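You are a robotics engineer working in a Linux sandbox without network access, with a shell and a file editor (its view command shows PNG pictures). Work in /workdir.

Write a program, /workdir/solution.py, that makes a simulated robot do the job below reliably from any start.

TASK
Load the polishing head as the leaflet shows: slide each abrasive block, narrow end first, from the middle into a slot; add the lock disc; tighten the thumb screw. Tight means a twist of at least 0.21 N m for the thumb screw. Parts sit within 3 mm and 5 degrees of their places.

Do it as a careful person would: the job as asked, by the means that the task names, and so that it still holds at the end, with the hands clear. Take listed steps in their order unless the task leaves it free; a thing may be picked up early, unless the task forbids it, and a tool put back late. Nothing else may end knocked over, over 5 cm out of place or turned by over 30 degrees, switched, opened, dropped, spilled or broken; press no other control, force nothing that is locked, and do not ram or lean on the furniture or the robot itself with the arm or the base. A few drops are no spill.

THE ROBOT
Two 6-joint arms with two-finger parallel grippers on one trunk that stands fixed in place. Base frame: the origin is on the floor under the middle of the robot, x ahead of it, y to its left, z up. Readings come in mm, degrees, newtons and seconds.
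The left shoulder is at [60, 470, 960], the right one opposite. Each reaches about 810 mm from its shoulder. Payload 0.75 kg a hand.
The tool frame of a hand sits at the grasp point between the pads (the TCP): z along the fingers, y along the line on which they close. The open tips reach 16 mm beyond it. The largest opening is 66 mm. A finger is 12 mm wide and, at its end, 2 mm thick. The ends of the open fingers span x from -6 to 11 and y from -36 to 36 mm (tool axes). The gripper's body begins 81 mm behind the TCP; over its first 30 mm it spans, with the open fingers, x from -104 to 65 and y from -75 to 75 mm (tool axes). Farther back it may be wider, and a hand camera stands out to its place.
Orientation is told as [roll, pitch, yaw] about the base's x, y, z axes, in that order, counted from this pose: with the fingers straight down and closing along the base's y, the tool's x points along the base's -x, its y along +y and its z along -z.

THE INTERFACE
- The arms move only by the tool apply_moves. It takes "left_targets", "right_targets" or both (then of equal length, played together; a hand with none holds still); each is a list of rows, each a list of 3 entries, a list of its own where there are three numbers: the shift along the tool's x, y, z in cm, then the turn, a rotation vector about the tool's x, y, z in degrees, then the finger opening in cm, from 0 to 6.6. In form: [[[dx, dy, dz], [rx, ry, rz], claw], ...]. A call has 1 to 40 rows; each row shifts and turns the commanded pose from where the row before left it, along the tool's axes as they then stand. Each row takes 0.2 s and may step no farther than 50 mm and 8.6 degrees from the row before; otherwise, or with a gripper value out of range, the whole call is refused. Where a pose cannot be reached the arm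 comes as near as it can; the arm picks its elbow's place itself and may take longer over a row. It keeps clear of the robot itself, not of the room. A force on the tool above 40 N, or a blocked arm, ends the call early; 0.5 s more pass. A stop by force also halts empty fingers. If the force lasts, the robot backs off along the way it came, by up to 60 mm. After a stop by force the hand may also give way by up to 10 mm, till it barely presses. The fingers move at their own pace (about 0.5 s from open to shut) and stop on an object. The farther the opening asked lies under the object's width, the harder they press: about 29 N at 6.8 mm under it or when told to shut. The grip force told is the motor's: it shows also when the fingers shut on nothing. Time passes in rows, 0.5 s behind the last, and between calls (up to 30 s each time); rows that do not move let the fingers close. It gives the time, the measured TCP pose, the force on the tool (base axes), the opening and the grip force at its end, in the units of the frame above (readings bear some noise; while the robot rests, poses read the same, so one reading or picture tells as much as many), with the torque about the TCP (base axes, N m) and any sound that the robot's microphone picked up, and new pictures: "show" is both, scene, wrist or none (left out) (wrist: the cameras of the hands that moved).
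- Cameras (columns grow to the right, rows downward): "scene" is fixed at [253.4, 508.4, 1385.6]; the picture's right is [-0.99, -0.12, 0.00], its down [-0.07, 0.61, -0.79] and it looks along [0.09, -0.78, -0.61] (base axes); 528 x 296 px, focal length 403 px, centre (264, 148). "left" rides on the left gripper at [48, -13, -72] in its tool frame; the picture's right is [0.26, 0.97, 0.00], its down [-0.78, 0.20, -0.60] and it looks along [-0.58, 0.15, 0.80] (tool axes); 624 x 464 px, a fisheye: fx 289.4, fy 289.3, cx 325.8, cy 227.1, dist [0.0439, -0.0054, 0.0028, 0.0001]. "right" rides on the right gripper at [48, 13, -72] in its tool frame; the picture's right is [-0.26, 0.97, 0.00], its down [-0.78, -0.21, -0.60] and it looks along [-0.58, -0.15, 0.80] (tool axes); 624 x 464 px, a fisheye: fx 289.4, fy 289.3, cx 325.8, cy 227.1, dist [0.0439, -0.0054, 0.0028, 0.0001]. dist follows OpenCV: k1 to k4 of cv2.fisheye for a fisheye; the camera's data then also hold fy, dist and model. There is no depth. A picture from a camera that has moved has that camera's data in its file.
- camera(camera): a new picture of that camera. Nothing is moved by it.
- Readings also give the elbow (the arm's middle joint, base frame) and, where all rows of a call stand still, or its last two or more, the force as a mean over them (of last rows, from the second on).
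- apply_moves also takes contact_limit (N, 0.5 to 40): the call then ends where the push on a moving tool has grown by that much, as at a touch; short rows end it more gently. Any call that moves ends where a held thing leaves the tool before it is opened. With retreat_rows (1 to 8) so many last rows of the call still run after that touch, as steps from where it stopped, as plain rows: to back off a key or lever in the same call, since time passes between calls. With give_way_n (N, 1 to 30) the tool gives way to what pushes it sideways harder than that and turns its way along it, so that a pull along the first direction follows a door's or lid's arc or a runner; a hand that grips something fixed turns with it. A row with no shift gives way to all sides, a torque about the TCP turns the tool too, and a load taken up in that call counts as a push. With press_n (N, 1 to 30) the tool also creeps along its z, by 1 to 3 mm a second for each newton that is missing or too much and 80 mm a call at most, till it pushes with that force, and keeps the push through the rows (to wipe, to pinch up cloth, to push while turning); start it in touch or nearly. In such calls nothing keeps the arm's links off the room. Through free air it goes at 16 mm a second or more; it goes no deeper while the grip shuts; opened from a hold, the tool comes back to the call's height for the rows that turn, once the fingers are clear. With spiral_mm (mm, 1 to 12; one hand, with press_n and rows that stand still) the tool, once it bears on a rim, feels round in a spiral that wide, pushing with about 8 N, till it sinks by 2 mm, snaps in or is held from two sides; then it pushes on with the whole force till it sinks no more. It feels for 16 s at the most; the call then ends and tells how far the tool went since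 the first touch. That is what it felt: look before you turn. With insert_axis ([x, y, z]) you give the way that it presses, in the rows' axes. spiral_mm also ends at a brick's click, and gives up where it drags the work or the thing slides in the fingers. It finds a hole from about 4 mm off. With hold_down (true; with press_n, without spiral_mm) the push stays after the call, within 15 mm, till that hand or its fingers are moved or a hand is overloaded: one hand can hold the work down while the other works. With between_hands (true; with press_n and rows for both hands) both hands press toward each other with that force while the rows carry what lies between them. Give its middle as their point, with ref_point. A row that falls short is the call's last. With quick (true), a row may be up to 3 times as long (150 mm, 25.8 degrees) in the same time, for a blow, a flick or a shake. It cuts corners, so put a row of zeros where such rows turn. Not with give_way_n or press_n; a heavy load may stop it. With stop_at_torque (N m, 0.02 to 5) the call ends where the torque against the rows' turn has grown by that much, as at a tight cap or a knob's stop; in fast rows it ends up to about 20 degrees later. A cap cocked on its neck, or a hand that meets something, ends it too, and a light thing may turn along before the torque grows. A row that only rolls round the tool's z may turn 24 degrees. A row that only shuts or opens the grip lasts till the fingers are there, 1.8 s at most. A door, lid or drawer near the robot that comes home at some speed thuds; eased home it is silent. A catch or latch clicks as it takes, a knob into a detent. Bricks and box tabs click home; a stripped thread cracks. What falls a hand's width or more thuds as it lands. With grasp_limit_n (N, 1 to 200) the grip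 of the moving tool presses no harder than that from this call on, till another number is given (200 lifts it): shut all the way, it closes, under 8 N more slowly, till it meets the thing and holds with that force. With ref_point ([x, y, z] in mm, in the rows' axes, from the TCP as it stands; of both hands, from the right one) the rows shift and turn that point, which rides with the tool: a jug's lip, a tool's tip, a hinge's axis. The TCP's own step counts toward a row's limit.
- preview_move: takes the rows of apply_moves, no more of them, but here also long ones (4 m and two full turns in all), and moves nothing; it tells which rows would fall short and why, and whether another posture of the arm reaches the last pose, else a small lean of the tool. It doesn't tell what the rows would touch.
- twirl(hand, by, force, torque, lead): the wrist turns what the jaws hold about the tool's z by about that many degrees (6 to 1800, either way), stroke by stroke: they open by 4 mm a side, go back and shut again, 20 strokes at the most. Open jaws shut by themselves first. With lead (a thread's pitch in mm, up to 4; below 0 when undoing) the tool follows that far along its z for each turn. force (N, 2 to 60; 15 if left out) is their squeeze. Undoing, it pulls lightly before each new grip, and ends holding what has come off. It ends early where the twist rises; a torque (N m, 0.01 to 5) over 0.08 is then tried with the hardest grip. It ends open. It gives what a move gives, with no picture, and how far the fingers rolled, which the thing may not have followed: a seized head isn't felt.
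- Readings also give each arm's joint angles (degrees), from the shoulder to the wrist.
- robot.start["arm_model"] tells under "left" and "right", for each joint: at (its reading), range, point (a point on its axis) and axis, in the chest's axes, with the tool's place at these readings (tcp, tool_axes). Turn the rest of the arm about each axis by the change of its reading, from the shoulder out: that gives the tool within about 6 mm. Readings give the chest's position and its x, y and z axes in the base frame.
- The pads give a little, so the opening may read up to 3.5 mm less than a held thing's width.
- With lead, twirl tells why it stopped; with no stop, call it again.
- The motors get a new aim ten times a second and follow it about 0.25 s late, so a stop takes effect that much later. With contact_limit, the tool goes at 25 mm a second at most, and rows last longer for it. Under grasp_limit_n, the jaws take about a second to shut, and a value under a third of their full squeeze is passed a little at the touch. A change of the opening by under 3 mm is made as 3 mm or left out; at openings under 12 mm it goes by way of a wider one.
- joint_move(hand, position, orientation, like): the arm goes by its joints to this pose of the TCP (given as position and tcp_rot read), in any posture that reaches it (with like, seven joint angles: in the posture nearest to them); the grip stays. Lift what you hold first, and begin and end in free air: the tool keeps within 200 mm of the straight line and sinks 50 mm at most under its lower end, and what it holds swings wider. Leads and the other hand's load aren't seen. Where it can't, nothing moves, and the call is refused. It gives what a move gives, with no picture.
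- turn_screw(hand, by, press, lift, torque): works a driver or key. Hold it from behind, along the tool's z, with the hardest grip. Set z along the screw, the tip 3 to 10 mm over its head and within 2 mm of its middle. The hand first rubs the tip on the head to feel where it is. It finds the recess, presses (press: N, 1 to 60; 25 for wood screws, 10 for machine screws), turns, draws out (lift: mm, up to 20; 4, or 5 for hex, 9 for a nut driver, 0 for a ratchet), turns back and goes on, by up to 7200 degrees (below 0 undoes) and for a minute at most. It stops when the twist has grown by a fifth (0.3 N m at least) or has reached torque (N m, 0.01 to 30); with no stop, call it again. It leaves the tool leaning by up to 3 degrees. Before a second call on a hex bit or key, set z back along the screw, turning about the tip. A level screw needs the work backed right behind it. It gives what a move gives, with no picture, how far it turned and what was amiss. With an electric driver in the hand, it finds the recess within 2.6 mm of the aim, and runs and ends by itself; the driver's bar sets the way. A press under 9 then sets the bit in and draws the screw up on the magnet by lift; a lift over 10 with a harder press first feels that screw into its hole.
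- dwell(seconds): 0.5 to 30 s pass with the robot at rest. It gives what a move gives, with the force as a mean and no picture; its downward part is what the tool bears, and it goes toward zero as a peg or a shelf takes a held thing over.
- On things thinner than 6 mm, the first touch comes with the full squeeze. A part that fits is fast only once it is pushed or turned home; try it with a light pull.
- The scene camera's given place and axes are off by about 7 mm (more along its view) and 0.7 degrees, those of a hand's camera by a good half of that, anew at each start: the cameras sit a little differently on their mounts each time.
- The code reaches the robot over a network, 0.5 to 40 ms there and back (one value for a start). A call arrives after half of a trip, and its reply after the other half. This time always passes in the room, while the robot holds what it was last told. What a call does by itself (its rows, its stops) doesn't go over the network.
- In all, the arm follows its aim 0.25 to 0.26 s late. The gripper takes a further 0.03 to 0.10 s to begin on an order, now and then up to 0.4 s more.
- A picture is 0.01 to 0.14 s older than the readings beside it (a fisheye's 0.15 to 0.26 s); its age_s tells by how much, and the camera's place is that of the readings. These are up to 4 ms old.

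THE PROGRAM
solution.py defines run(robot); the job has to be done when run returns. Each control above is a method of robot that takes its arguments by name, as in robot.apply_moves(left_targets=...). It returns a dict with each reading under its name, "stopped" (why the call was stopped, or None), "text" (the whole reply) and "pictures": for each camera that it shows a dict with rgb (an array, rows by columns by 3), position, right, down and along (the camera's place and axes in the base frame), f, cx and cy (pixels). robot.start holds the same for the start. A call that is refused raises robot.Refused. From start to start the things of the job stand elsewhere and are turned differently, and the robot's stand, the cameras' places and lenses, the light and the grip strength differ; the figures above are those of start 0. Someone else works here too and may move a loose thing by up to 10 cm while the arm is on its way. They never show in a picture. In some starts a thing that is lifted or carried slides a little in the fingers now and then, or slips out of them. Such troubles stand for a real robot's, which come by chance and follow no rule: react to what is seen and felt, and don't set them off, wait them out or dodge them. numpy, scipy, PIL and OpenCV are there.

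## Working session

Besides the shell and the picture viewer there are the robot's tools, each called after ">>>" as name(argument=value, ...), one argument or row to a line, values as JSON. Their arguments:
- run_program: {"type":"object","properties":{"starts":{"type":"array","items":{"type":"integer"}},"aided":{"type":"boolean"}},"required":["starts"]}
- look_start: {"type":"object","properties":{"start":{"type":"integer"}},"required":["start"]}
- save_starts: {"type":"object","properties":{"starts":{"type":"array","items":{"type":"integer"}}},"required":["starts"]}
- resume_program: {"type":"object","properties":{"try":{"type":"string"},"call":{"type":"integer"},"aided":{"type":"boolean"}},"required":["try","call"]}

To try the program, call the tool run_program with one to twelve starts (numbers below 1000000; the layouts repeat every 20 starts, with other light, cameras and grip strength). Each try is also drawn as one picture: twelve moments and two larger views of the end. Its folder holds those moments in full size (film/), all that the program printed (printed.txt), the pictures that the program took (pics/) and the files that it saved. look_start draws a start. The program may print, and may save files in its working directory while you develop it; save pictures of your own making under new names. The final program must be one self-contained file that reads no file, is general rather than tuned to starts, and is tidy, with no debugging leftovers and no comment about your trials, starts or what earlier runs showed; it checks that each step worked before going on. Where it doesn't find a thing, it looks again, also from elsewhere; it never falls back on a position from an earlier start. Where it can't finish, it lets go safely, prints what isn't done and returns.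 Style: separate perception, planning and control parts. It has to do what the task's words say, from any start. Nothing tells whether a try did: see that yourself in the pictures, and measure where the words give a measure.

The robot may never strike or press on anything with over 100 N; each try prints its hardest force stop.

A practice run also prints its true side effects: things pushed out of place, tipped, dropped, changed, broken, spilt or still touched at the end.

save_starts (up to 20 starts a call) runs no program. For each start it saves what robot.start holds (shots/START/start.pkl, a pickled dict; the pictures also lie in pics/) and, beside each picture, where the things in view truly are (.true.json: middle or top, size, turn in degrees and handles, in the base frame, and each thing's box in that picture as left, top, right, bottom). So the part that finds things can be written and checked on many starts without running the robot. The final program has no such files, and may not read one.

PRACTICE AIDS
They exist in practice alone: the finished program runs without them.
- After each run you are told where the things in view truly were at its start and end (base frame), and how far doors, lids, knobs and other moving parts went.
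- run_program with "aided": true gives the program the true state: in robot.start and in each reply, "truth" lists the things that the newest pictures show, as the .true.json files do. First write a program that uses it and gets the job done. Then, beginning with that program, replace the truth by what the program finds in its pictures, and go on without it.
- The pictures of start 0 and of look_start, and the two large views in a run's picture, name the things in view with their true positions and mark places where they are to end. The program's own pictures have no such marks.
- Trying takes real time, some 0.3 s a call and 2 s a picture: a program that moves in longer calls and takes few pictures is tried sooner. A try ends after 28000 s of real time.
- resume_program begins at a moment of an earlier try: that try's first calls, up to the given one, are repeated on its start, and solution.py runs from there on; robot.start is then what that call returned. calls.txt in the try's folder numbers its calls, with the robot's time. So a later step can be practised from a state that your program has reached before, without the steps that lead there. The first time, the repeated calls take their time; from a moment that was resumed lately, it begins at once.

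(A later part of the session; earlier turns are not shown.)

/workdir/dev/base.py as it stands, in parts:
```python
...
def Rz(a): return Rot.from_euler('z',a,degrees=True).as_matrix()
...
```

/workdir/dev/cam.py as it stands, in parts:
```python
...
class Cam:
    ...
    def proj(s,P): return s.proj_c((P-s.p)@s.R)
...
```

View /workdir/pics/m.png

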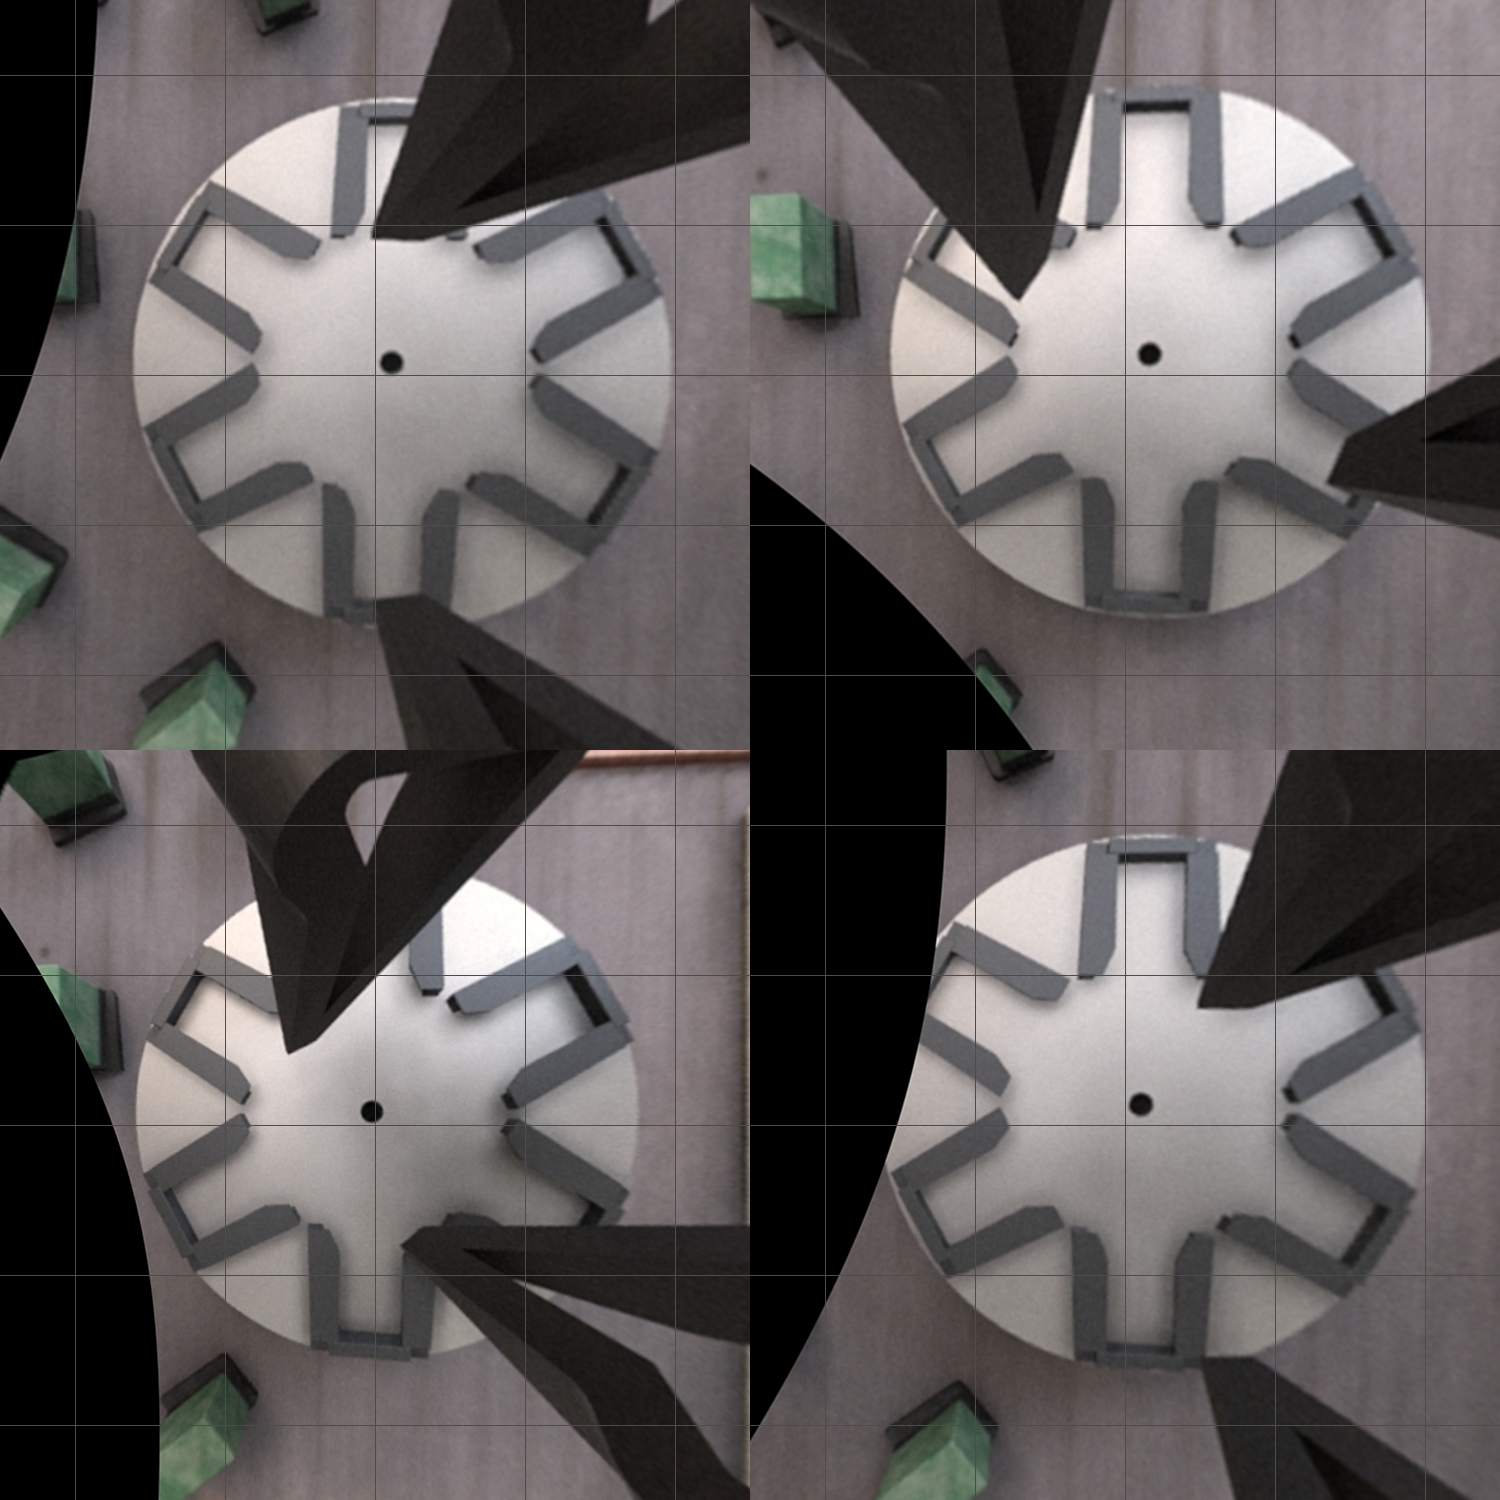

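```bash
cd /workdir && cat > dev/calib.py <<'E'
import numpy as np, cv2, pickle
from scipy.spatial.transform import Rotation as Rot
from scipy.ndimage import map_coordinates, gaussian_filter
from base import *; from cam import Cam
from PIL import Image
def circle(r,n=48): a=np.arange(n)*2*np.pi/n; return np.stack([r*np.cos(a),r*np.sin(a)],1)
def prism(poly,z0,z1,stuff,M=np.eye(3),t=np.zeros(3)):
    poly=np.array(poly,float)
    e=np.roll(poly,-1,0)-poly
    if (poly[:,0]*e[:,1]-poly[:,1]*e[:,0]).sum()<0: poly=poly[::-1];e=np.roll(poly,-1,0)-poly
    n=len(poly);N=np.zeros((n+2,3));N[:n,0]=e[:,1];N[:n,1]=-e[:,0];N[n,2]=-1;N[n+1,2]=1;N/=np.linalg.norm(N,axis=1)[:,None]
    V=np.vstack([np.c_[poly,np.full(n,z0)],np.c_[poly,np.full(n,z1)]])
    E=[(i,(i+1)%n,i,n) for i in range(n)]+[(n+i,n+(i+1)%n,i,n+1) for i in range(n)]+[(i,n+i,i,(i-1)%n) for i in range(n)]
    V=V@M.T+t;N=N@M.T
    return dict(V=V,N=N,d=(V@N.T).max(0),E=np.array(E),stuff=stuff)
class Model:
    def __init__(s,solids,step=2.0,like=None):
        s.solids=solids
        A=np.vstack([x['V'][x['E'][:,0]] for x in solids]);B=np.vstack([x['V'][x['E'][:,1]] for x in solids])
        n1=np.vstack([x['N'][x['E'][:,2]] for x in solids]);n2=np.vstack([x['N'][x['E'][:,3]] for x in solids])
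        st=np.concatenate([[x['stuff']]*len(x['E']) for x in solids])
        L=np.linalg.norm(B-A,axis=1)
        if like is None:
            cnt=np.round(L/step).astype(int);s.i=np.repeat(np.arange(len(L)),cnt);s.u=np.concatenate([(np.arange(c)+.5)/max(c,1) for c in cnt])
        else: s.i,s.u=like.i,like.u
        s.P=A[s.i]+(B-A)[s.i]*s.u[:,None];s.T=((B-A)/L[:,None])[s.i];s.n1=n1[s.i];s.n2=n2[s.i];s.stuff=st[s.i]
    def cast(s,o,D):
        depth=np.full(len(D),np.inf);lab=np.zeros(len(D),int)
        for x in s.solids:
            den=D@x['N'].T;num=x['d']-x['N']@o
            t=num/np.where(np.abs(den)<1e-12,1e-12,den)
            tin=np.where(den<0,t,-np.inf).max(1);tout=np.where(den>=0,t,np.inf).min(1)
            h=(tin<tout)&(tin>0)&(tin<depth);depth[h]=tin[h];lab[h]=x['stuff']
        return depth,lab
    def visible(s,cam,R,t,gap=2.5):
        o=R.T@(cam.p-t);v=o-s.P
        f1=(v*s.n1).sum(1)>0;f2=(v*s.n2).sum(1)>0
        i=np.nonzero(f1|f2)[0]
        d=np.linalg.norm(v[i],axis=1);dep,_=s.cast(o,-v[i]/d[:,None]);i=i[dep>d-0.3]
        uv=cam.proj(s.P[i]@R.T+t);tg=cam.proj((s.P[i]+.1*s.T[i])@R.T+t)-uv;tg/=np.linalg.norm(tg,axis=1)[:,None]
        n=np.c_[tg[:,1],-tg[:,0]]
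        la=s.cast(o,cam.ray(uv+gap*n)@R)[1];lb=s.cast(o,cam.ray(uv-gap*n)@R)[1]
        la2=s.cast(o,cam.ray(uv+.15*n)@R)[1];lb2=s.cast(o,cam.ray(uv-.15*n)@R)[1]
        ok=(la==la2)&(lb==lb2)&(uv[:,0]>5)&(uv[:,0]<618)&(uv[:,1]>5)&(uv[:,1]<458)&(np.linalg.norm(uv-cam.c,axis=1)<300)
        sw=la>lb;n[sw]*=-1;lo=np.minimum(la,lb);hi=np.maximum(la,lb)
        return i[ok],uv[ok],n[ok],hi[ok],lo[ok],(f1&f2)[i[ok]]   # n points from hi to lo
def search(chan,uv,n,rng,sig=None):
    s=np.arange(-rng-1,rng+1.01,.5);p=uv[:,None]+s[None,:,None]*n[:,None];tg=np.c_[-n[:,1],n[:,0]]
    prof=sum(map_coordinates(chan,[p[...,1]+k*tg[:,1:2],p[...,0]+k*tg[:,0:1]],order=1,mode='nearest') for k in(-1,0,1))/3
    g=prof[:,2:]-prof[:,:-2];s=s[1:-1]
    w=g*np.exp(-.5*(s/(sig or rng))**2)
    k=np.clip(w.argmax(1),1,len(s)-2);r=np.arange(len(k));a,b,c=g[r,k-1],g[r,k],g[r,k+1]
    off=np.clip(.5*(a-c)/np.minimum(a-2*b+c,-1e-9),-1,1)
    return s[k]+.5*off,np.where((b>=a)&(b>=c),b,0)
PLATE,RAIL,HOLE,DARK,GREEN=1,2,3,4,5
HP=dict(r0=49,r1=92,rc=56,wo0=25,wo1=22,wi0=19.5,wi1=16.5,li=12.5,lc=17.5,zl=7,zt=10,rs=97,ws=15,zs=10,rh=4.4,rw=97,rw0=49)
def head(p):
    S=[prism(circle(100,96),-10,0,PLATE),prism(circle(p['rh'],14),-1,0.02,HOLE)]
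    for k in range(6):
        M=Rz(30+60*k)
        wo=lambda r:p['wo0']+(p['wo1']-p['wo0'])*(r-p['r0'])/(p['r1']-p['r0'])
        wi=lambda r:p['wi0']+(p['wi1']-p['wi0'])*(r-p['r0'])/(p['r1']-p['r0'])
        for sg in(1,-1):
            f=lambda q:np.array(q)*[1,sg]
            S.append(prism(f([(p['rw0'],wi(p['rw0'])),(p['rw'],wi(p['rw'])),(p['rw'],wo(p['rw'])),(p['rw0'],wo(p['rw0']))]),0,p['zl'],RAIL,M))
            S.append(prism(f([(p['r0'],p['lc']),(p['rc'],p['li']),(p['r1'],p['li']),(p['r1'],p['wo1']),(p['r0'],p['wo0'])]),p['zl'],p['zt'],RAIL,M))
        S.append(prism([(p['r1'],-p['ws']),(p['rs'],-p['ws']),(p['rs'],p['ws']),(p['r1'],p['ws'])],0,p['zs'],RAIL,M))
    return S
def lum(rgb): return gaussian_filter(rgb.astype(float).mean(2),.7)
def draw(cam,uv,scale=2,col=(255,0,0),im=None):
    if im is None: im=cv2.resize(cam.rgb,None,fx=scale,fy=scale,interpolation=cv2.INTER_CUBIC)
    for u in uv: cv2.circle(im,tuple(np.round((u+.5)*scale*16-8).astype(int)),12,col,-1,cv2.LINE_AA,4)
    return im
def fitpose(cam,P,R,t,tgt,n,w,scale):
    for it in range(5):
        X=P@R.T+t;uv=cam.proj(X);r=((uv-tgt)*n).sum(1)
        G=np.stack([((cam.proj(X+e*.01)-uv)*n).sum(1)/.01 for e in np.eye(3)],1)
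        J=np.c_[G,np.cross(X-t,G)];W=w/(1+(r/scale)**2)**2
        d=-np.linalg.solve(J.T@(J*W[:,None])+1e-6*np.eye(6),J.T@(W*r))
        t=t+d[:3];R=Rot.from_rotvec(d[3:]).as_matrix()@R
    return R,t,r
E
cat > dev/c1.py <<'E'
from calib import *
log=pickle.load(open('/workdir/runs/004_start11/log.pkl','rb'))
cams=[Cam(log[i]['pictures']['right']) for i in range(1,18)]
fm=np.max([c.rgb.mean(2) for c in cams],0)<62
fm=cv2.dilate(cv2.morphologyEx(fm.astype('uint8'),cv2.MORPH_OPEN,np.ones((3,3))),np.ones((9,9)))>0
def meas(cam,m,R,t,rng):
    i,uv,n,hi,lo,cr=m.visible(cam,R,t)
    k=(lo==PLATE)&(hi!=PLATE)|((hi==PLATE)&(lo==0)&(m.P[i,2]>-1))
    k&=~fm[uv[:,1].astype(int),uv[:,0].astype(int)]
    i,uv,n,hi=i[k],uv[k],n[k],hi[k];n=np.where((hi==PLATE)[:,None],-n,n)
    s,g=search(lum(cam.rgb),uv,n,rng)
    return i,uv+s[:,None]*n,n,np.clip(g/10,0,1)**2
p=dict(HP);m=Model(head(p));poses=[]
for c in cams:
    best=None
    for dx,dy in((5,5),(0,0),(10,0),(0,10),(-5,5)):
        R,t=np.eye(3),np.array([425.+dx,-210+dy,752])
        for rng in(20,14,8,5,3):
            i,tg,n,w=meas(c,m,R,t,rng);R,t,r=fitpose(c,m.P[i],R,t,tg,n,w,rng/1.5)
        sc=(w*np.exp(-r**2/4)).mean()
        if best is None or sc>best[0]:best=(sc,R,t)
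    print(round(best[0],2),best[2].round(1),np.degrees(Rot.from_matrix(best[1]).as_rotvec()).round(1));poses.append(best[1:])
from scipy.optimize import least_squares
keys=list(p)
for rep in range(4):
    M=[meas(c,m,R,t,3) for c,(R,t) in zip(cams,poses)]
    def res(x):
        mm=Model(head(dict(zip(keys,x))),like=m);out=[]
        for c,(R,t),(i,tg,n,w) in zip(cams,poses,M):
            R2,t2,r=fitpose(c,mm.P[i],R,t,tg,n,w,1.5);out.append(r*np.sqrt(w))
        return np.concatenate(out+[(x-[HP[k] for k in keys])*.3])
    s=least_squares(res,[p[k] for k in keys],loss='cauchy',f_scale=.7,diff_step=1e-3,max_nfev=6)
    p=dict(zip(keys,s.x));m2=Model(head(p),like=m)
    poses=[fitpose(c,m2.P[i],R,t,tg,n,w,1.5)[:2] for c,(R,t),(i,tg,n,w) in zip(cams,poses,M)];m=Model(head(p))
    print({k:round(float(v),2) for k,v in p.items()},np.median(np.abs(s.fun)))
for (R,t) in poses: print(t.round(1),np.degrees(Rot.from_matrix(R).as_rotvec()).round(2))
pickle.dump((p,poses),open('head_fit.pkl','wb'))
ims=[]
for j in (12,13):
    c=cams[j];R,t=poses[j];i,uv,*_=m.visible(c,R,t,gap=.2);ims.append(draw(c,uv,3)[::-1,::-1][400:1300])
Image.fromarray(np.vstack(ims)).save('/workdir/pics/m.png')
E
cd dev && time python3 c1.py
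```

```text
0.63 [ 435.6 -207.4  746.2] [-0.9 -3.7 -1.9]
0.65 [ 430.8 -209.6  748.9] [-0.8 -4.  -2.3]
0.59 [ 437.2 -200.3  747.6] [ 0.1 -4.8 -1.1]
0.59 [ 433.1 -192.8  751.1] [ 1.1 -4.6 -0.3]
0.43 [ 425.3 -196.7  752.1] [ 0.5 -3.8 -1. ]
0.45 [ 429.7 -197.1  752.1] [ 0.8 -4.2 -1.1]
0.42 [ 431.2 -201.7  752.7] [ 1.  -4.5 -1.1]
0.44 [ 429.3 -205.7  750.1] [-0.  -4.5 -1.1]
0.43 [ 424.1 -205.8  750.3] [ 0.  -4.3 -1. ]
0.5 [ 423.2 -208.6  751.4] [-1.7 -3.6 -2. ]
0.53 [ 426.1 -209.1  746.8] [-1.5 -4.5 -2. ]
0.46 [ 426.5 -199.5  755.7] [ 3.4 -4.1  1.2]
0.42 [ 431.9 -196.5  757.4] [ 2.2 -4.1 -0.5]
0.51 [ 429.4 -204.9  747.1] [ 0.1 -4.9 -1.2]
0.45 [ 428.8 -200.2  751.3] [-0.6 -3.2 -1.9]
0.53 [ 424.7 -204.5  749.5] [-2.4 -2.1 -2.4]
0.57 [ 436.9 -203.5  750.7] [ 0.4 -3.5 -1.3]
{'r0': 47.92, 'r1': 89.32, 'rc': 54.91, 'wo0': 24.66, 'wo1': 22.76, 'wi0': 18.57, 'wi1': 15.91, 'li': 12.16, 'lc': 16.45, 'zl': 5.49, 'zt': 8.64, 'rs': 97.0, 'ws': 15.01, 'zs': 10.0, 'rh': 4.42, 'rw': 96.99, 'rw0': 46.71} 0.060099108818740865
{'r0': 46.82, 'r1': 89.47, 'rc': 55.38, 'wo0': 24.69, 'wo1': 22.8, 'wi0': 18.72, 'wi1': 15.56, 'li': 12.03, 'lc': 16.2, 'zl': 5.8, 'zt': 8.52, 'rs': 97.0, 'ws': 14.98, 'zs': 10.0, 'rh': 4.44, 'rw': 97.37, 'rw0': 46.49} 0.0981251412363769
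{'r0': 46.48, 'r1': 89.47, 'rc': 55.52, 'wo0': 24.7, 'wo1': 22.8, 'wi0': 18.77, 'wi1': 15.55, 'li': 12.01, 'lc': 16.26, 'zl': 5.85, 'zt': 8.53, 'rs': 97.0, 'ws': 14.98, 'zs': 10.0, 'rh': 4.45, 'rw': 97.29, 'rw0': 46.48} 0.09807504450324081
{'r0': 46.44, 'r1': 89.47, 'rc': 55.54, 'wo0': 24.7, 'wo1': 22.8, 'wi0': 18.79, 'wi1': 15.52, 'li': 12.01, 'lc': 16.27, 'zl': 5.83, 'zt': 8.53, 'rs': 97.0, 'ws': 14.99, 'zs': 10.0, 'rh': 4.45, 'rw': 97.09, 'rw0': 46.49} 0.09634175238464693
[ 435.4 -207.3  748.3] [-0.24 -4.88 -1.85]
[ 430.7 -209.6  749.7] [-1.04 -4.16 -2.21]
[ 437.1 -200.1  749.2] [ 1.19 -4.77 -1.01]
[ 432.9 -192.9  752.7] [ 2.1 -4.  -0.3]
[ 425.  -196.6  752.9] [ 0.83 -3.67 -1.02]
[ 429.5 -197.2  753.2] [ 1.19 -3.89 -1.  ]
[ 431.4 -201.6  753.4] [ 1.2  -4.42 -0.96]
[ 428.6 -205.1  753. ] [ 0.68 -4.65 -0.97]
[ 424.3 -205.   753.2] [ 0.23 -4.31 -1.  ]
[ 423.1 -208.9  751.7] [-1.54 -3.56 -2.08]
[ 426.1 -209.4  747.2] [-1.36 -4.41 -2.  ]
[ 426.6 -199.2  757. ] [ 2.61 -3.69  0.72]
[ 430.6 -197.3  759.9] [ 2.12 -3.8  -0.41]
[ 429.4 -205.1  747.5] [ 0.3  -5.   -1.16]
[ 428.4 -201.6  753.9] [-0.7  -3.28 -1.97]
[ 424.6 -206.   751.9] [-2.48 -1.87 -2.31]
[ 436.6 -203.6  752.7] [ 0.68 -4.77 -1.24]
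real	0m55.286s
user	1m34.377s
sys	0m0.490s
```

View /workdir/pics/m.png

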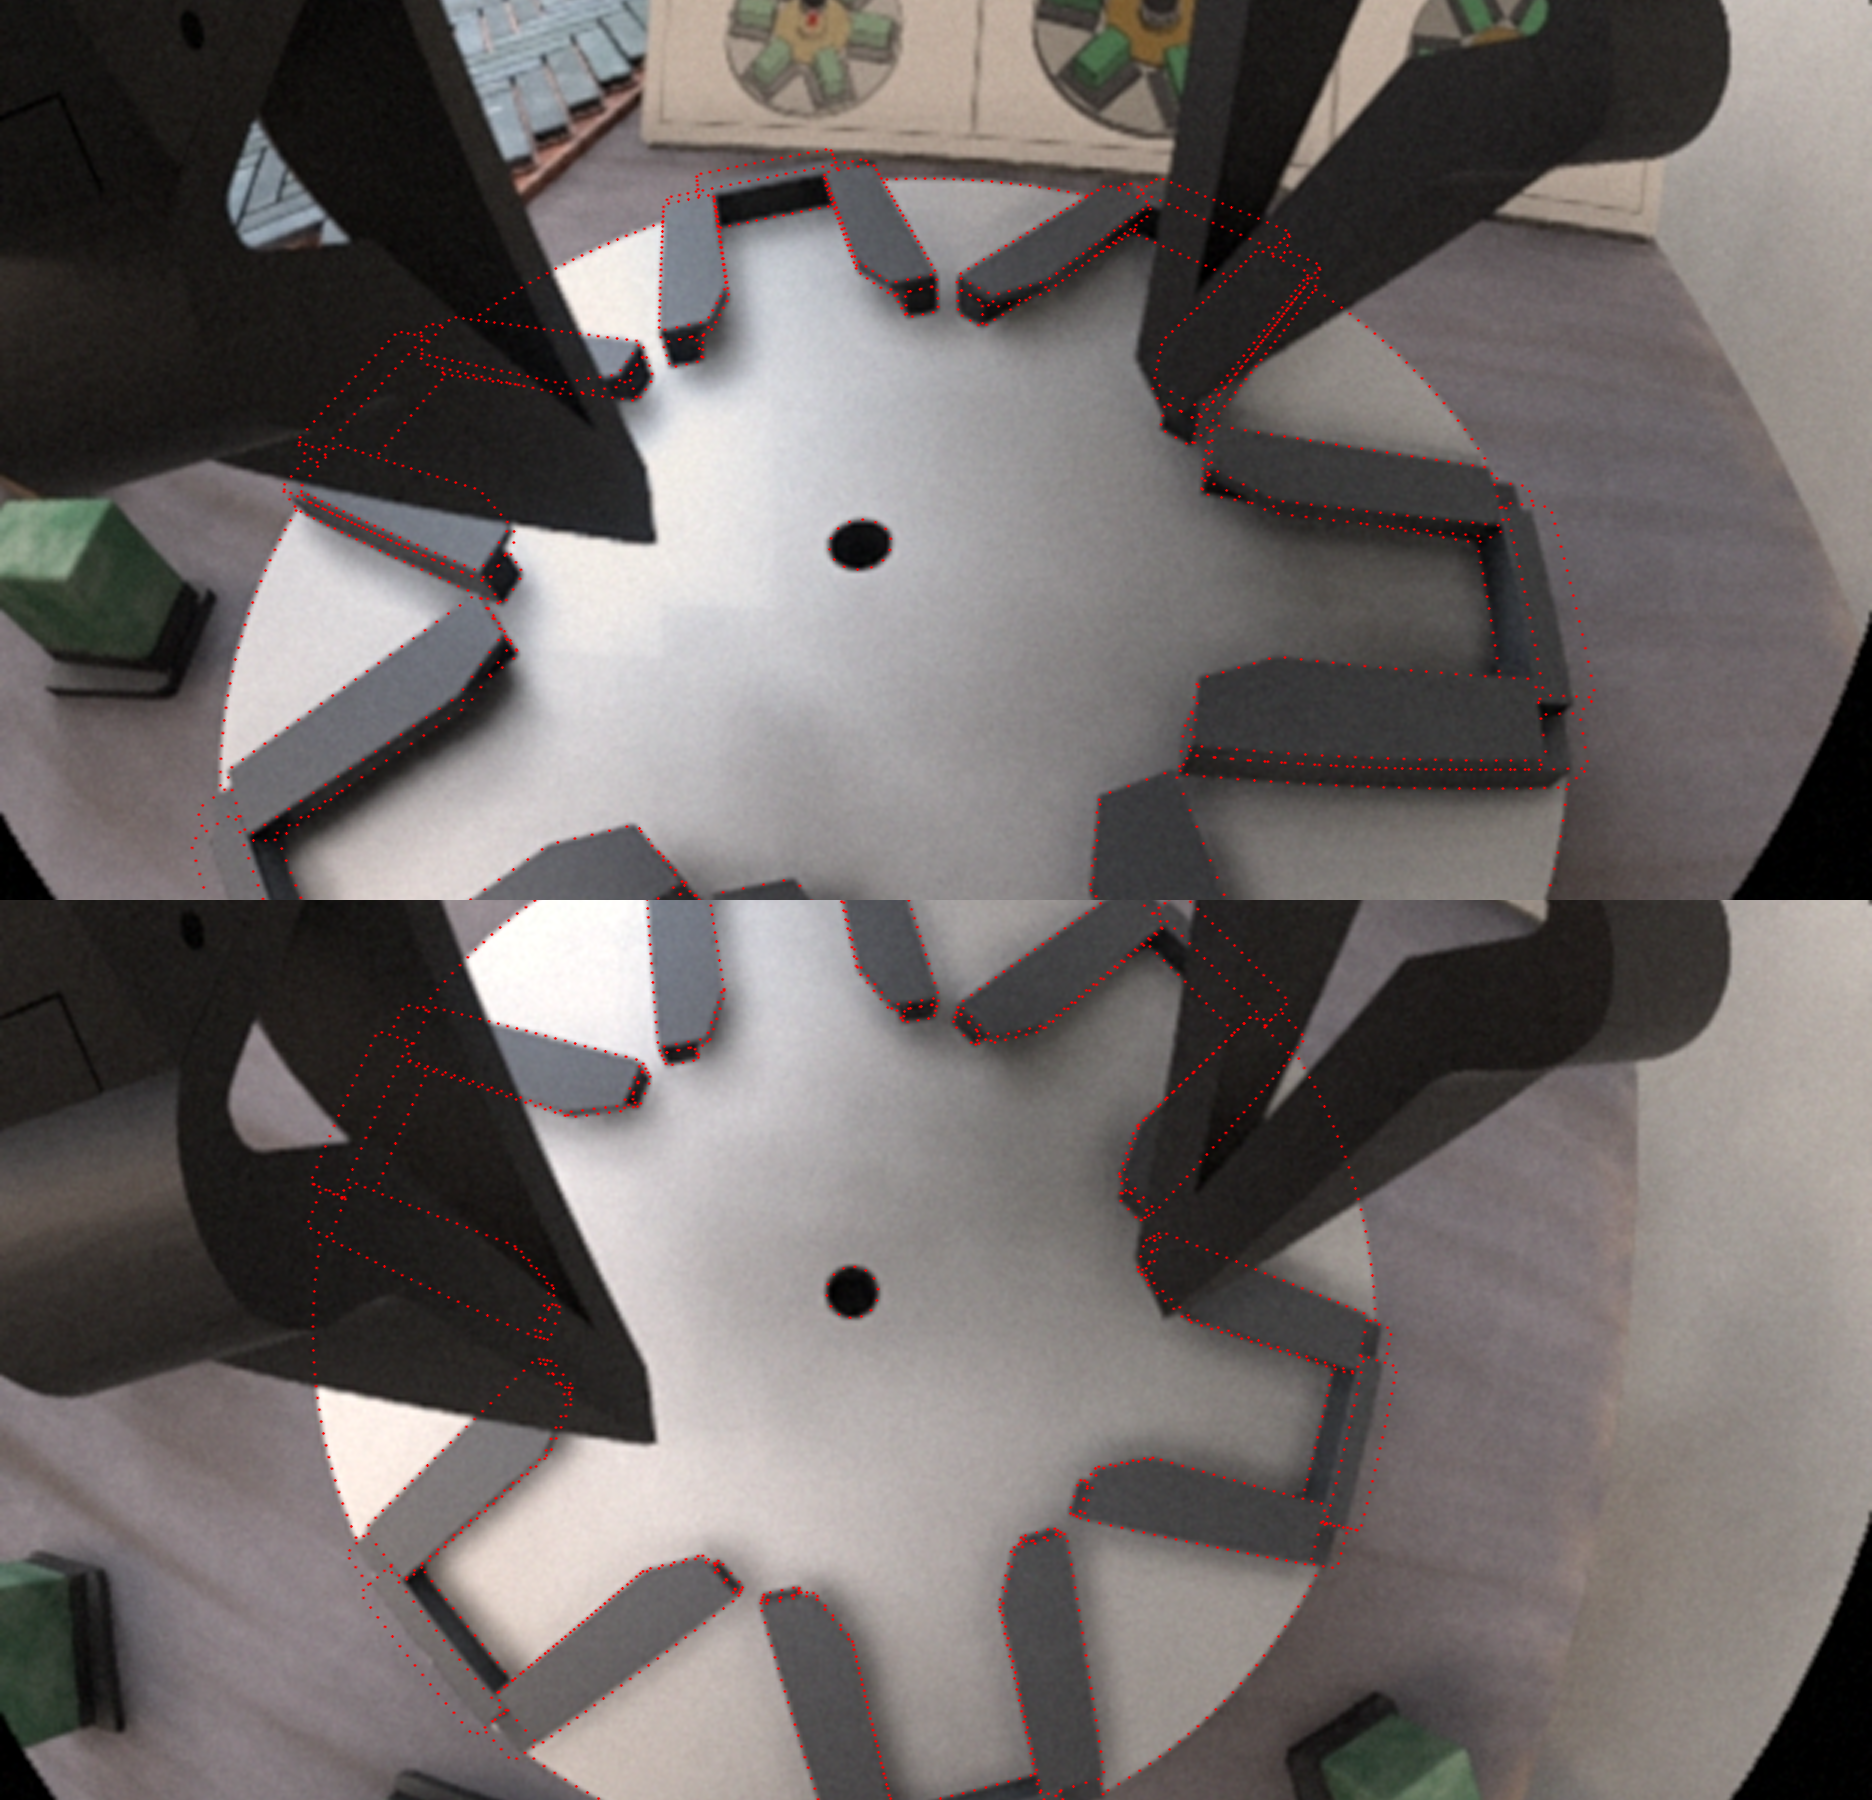

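```bash
cd /workdir/dev && cat > c2.py <<'E'
from calib import *
from scipy.optimize import least_squares
log=pickle.load(open('/workdir/runs/004_start11/log.pkl','rb'))
cams=[Cam(log[i]['pictures']['right']) for i in range(1,27)]
fm=np.max([c.rgb.mean(2) for c in cams],0)<62
fm=cv2.dilate(cv2.morphologyEx(fm.astype('uint8'),cv2.MORPH_OPEN,np.ones((3,3))),np.ones((9,9)))>0
BP=dict(h0=18,h1=15,zf=4,hn=11,ln=22,zn=10,hg=11,lg=22,hg1=11,top=40)
def block(p):
    return [prism([(-22,-p['h0']),(22,-p['h1']),(22,p['h1']),(-22,p['h0'])],0,p['zf'],DARK),
      prism([(-p['ln'],-p['hn']),(p['ln'],-p['hn']),(p['ln'],p['hn']),(-p['ln'],p['hn'])],p['zf'],p['zn'],DARK),
      prism([(-p['lg'],-p['hg']),(p['lg'],-p['hg1']),(p['lg'],p['hg1']),(-p['lg'],p['hg'])],p['zn'],p['top'],GREEN)]
def green(rgb):
    a=gaussian_filter(rgb.astype(float),(.7,.7,0));return a[...,1]-.5*(a[...,0]+a[...,2])
def meas(cam,m,R,t,rng,foot=True):
    i,uv,n,hi,lo,cr=m.visible(cam,R,t)
    k=(hi!=lo)&~fm[uv[:,1].astype(int),uv[:,0].astype(int)]&((hi==GREEN)|foot)
    i,uv,n,hi=i[k],uv[k],n[k],hi[k]
    s,g=search(-green(cam.rgb),uv,n,rng);s2,g2=search(lum(cam.rgb),uv,n,rng)
    s=np.where(hi==GREEN,s,s2);g=np.where(hi==GREEN,g,g2)
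    return i,uv+s[:,None]*n,n,np.clip(g/5,0,1)**2
def fit3(cam,P,R,t,tgt,n,w,scale):
    for it in range(5):
        X=P@R.T+t;uv=cam.proj(X);r=((uv-tgt)*n).sum(1)
        G=np.stack([((cam.proj(X+e*.01)-uv)*n).sum(1)/.01 for e in np.eye(3)],1)
        J=np.c_[G,np.cross(X-t,G)];W=w/(1+(r/scale)**2)**2
        d=-np.linalg.solve(J.T@(J*W[:,None])+np.diag([1,1,30,3e5,3e5,1e3]),J.T@(W*r))
        t=t+d[:3];R=Rot.from_rotvec(d[3:]).as_matrix()@R
    return R,t,r
p=dict(BP);m=Model(block(p),1.0);obs=[]
blocks=[((276,-168),92),((269,-40),18),((371,-39),-69),((258,-310),-26),((348,-366),42)]
for j,c in enumerate(cams):
  G=(green(c.rgb)>10).astype('uint8');nn,lab,st,cen=cv2.connectedComponentsWithStats(G)
  for (xy,yaw) in blocks:
    P=np.array([*xy,745.]);u=c.proj(P)
    if np.linalg.norm(P-c.p)>210: continue
    d=np.linalg.norm(cen-u,axis=1)+1e3*(st[:,4]<400)+1e3*(st[:,4]>30000);k=d.argmin()
    if d[k]>60 or (fm&(cv2.dilate((lab==k).astype('uint8'),np.ones((9,9)))>0)).any() or np.linalg.norm(cen[k]-c.c)>260 or not 45<cen[k][1]<420: continue
    R=Rot.from_rotvec(np.radians([0,-4,-1])).as_matrix()@Rz(yaw);t=c.hit(cen[k],745)-R[:,2]*25
    for rng in(12,8,5):
        i,tg,n,w=meas(c,m,R,t,rng,False);R,t,r=fit3(c,m.P[i],R,t,tg,n,w,rng/1.5)
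    for rng in(5,4,3):
        i,tg,n,w=meas(c,m,R,t,rng);R,t,r=fitpose(c,m.P[i],R,t,tg,n,w,rng/1.5)
    sc=(w*np.exp(-r**2/4)).mean();print(j+1,xy,round(sc,2),t.round(1),np.degrees(Rot.from_matrix(R@Rz(-yaw)).as_rotvec()).round(1))
    if sc>.5: obs.append([c,R,t])
keys=list(p)
for rep in range(4):
    M=[meas(c,m,R,t,3) for c,R,t in obs]
    def res(x):
        mm=Model(block(dict(zip(keys,x))),like=m);out=[]
        for (c,R,t),(i,tg,n,w) in zip(obs,M):
            R2,t2,r=fitpose(c,mm.P[i],R,t,tg,n,w,1.5);out.append(r*np.sqrt(w))
        return np.concatenate(out+[(x-[BP[k] for k in keys])*.3,[(x[-1]-40)*100]])
    s=least_squares(res,[p[k] for k in keys],loss='cauchy',f_scale=.7,diff_step=1e-3,max_nfev=6)
    p=dict(zip(keys,s.x));m2=Model(block(p),like=m)
    obs=[[c,*fitpose(c,m2.P[i],R,t,tg,n,w,1.5)[:2]] for (c,R,t),(i,tg,n,w) in zip(obs,M)];m=Model(block(p),1.)
    print({k:round(float(v),2) for k,v in p.items()},np.median(np.abs(s.fun)))
ims=[]
for c,R,t in obs[-12:]:
    i,uv,*_=m.visible(c,R,t,gap=.2);u=c.proj(t+[0,0,20])
    c.rgb=((c.rgb/255.)**.6*255).astype('uint8') if not hasattr(c,'g') else c.rgb;c.g=1
    im=np.pad(draw(c,uv[::2],3),((300,300),(300,300),(0,0)));x,y=(u*3+300).astype(int);ims.append(im[y-230:y+230,x-230:x+230][::-1,::-1])
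while len(ims)<12: ims.append(ims[0]*0)
Image.fromarray(np.vstack([np.hstack(ims[k:k+4]) for k in(0,4,8)])).save('/workdir/pics/m.png')
hp,poses=pickle.load(open('head_fit.pkl','rb'))
for c,R,t in obs:
    j=cams.index(c)
    if j<17: Rh,th=poses[j];print(j,'block in head frame',(Rh.T@(t-th)).round(1))
E
export OMP_NUM_THREADS=1; time python3 c2.py
```

```text
9 (276, -168) 0.65 [ 274.6 -159.6  692.7] [  0.1 -12.7  -0.8]
18 (276, -168) 0.64 [ 286.4 -154.6  700.3] [ 0.9 -1.5 -0.7]
19 (276, -168) 0.5 [ 278.4 -149.1  709.2] [-1.8 -3.2 -0.5]
20 (276, -168) 0.73 [ 277.7 -151.2  705.1] [ 0.1 -3.6  0.4]
21 (276, -168) 0.52 [ 278.6 -162.7  708.4] [-8.4 -2.7 -1.6]
22 (258, -310) 0.61 [ 261.9 -302.   697.3] [ 7.  -2.5 -2.5]
23 (276, -168) 0.53 [ 268.  -147.7  708.7] [2.4 2.9 1.1]
24 (276, -168) 0.66 [ 273.6 -158.   703.7] [ 4.5 -5.4 -0.3]
25 (276, -168) 0.46 [ 273.4 -159.1  705. ] [ 2.4 -4.5  0.6]
26 (276, -168) 0.64 [ 286.1 -154.3  700.1] [ 0.8 -1.2 -0.7]
{'h0': 17.85, 'h1': 14.9, 'zf': 6.19, 'hn': 10.91, 'ln': 21.49, 'zn': 11.2, 'hg': 10.91, 'lg': 21.33, 'hg1': 10.88, 'top': 40.0} 0.10813765173847498
{'h0': 17.88, 'h1': 14.86, 'zf': 6.19, 'hn': 10.86, 'ln': 21.6, 'zn': 11.37, 'hg': 10.84, 'lg': 21.15, 'hg1': 10.88, 'top': 40.0} 0.12312836747699712
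{'h0': 17.88, 'h1': 14.83, 'zf': 6.25, 'hn': 10.86, 'ln': 21.61, 'zn': 11.41, 'hg': 10.83, 'lg': 21.1, 'hg1': 10.85, 'top': 40.0} 0.11452062625869444
{'h0': 17.89, 'h1': 14.85, 'zf': 6.25, 'hn': 10.87, 'ln': 21.65, 'zn': 11.41, 'hg': 10.83, 'lg': 21.1, 'hg1': 10.86, 'top': 40.0} 0.11630554325415432
8 block in head frame [-152.8   42.4  -45.5]
real	0m7.699s
user	0m6.906s
sys	0m0.685s
```

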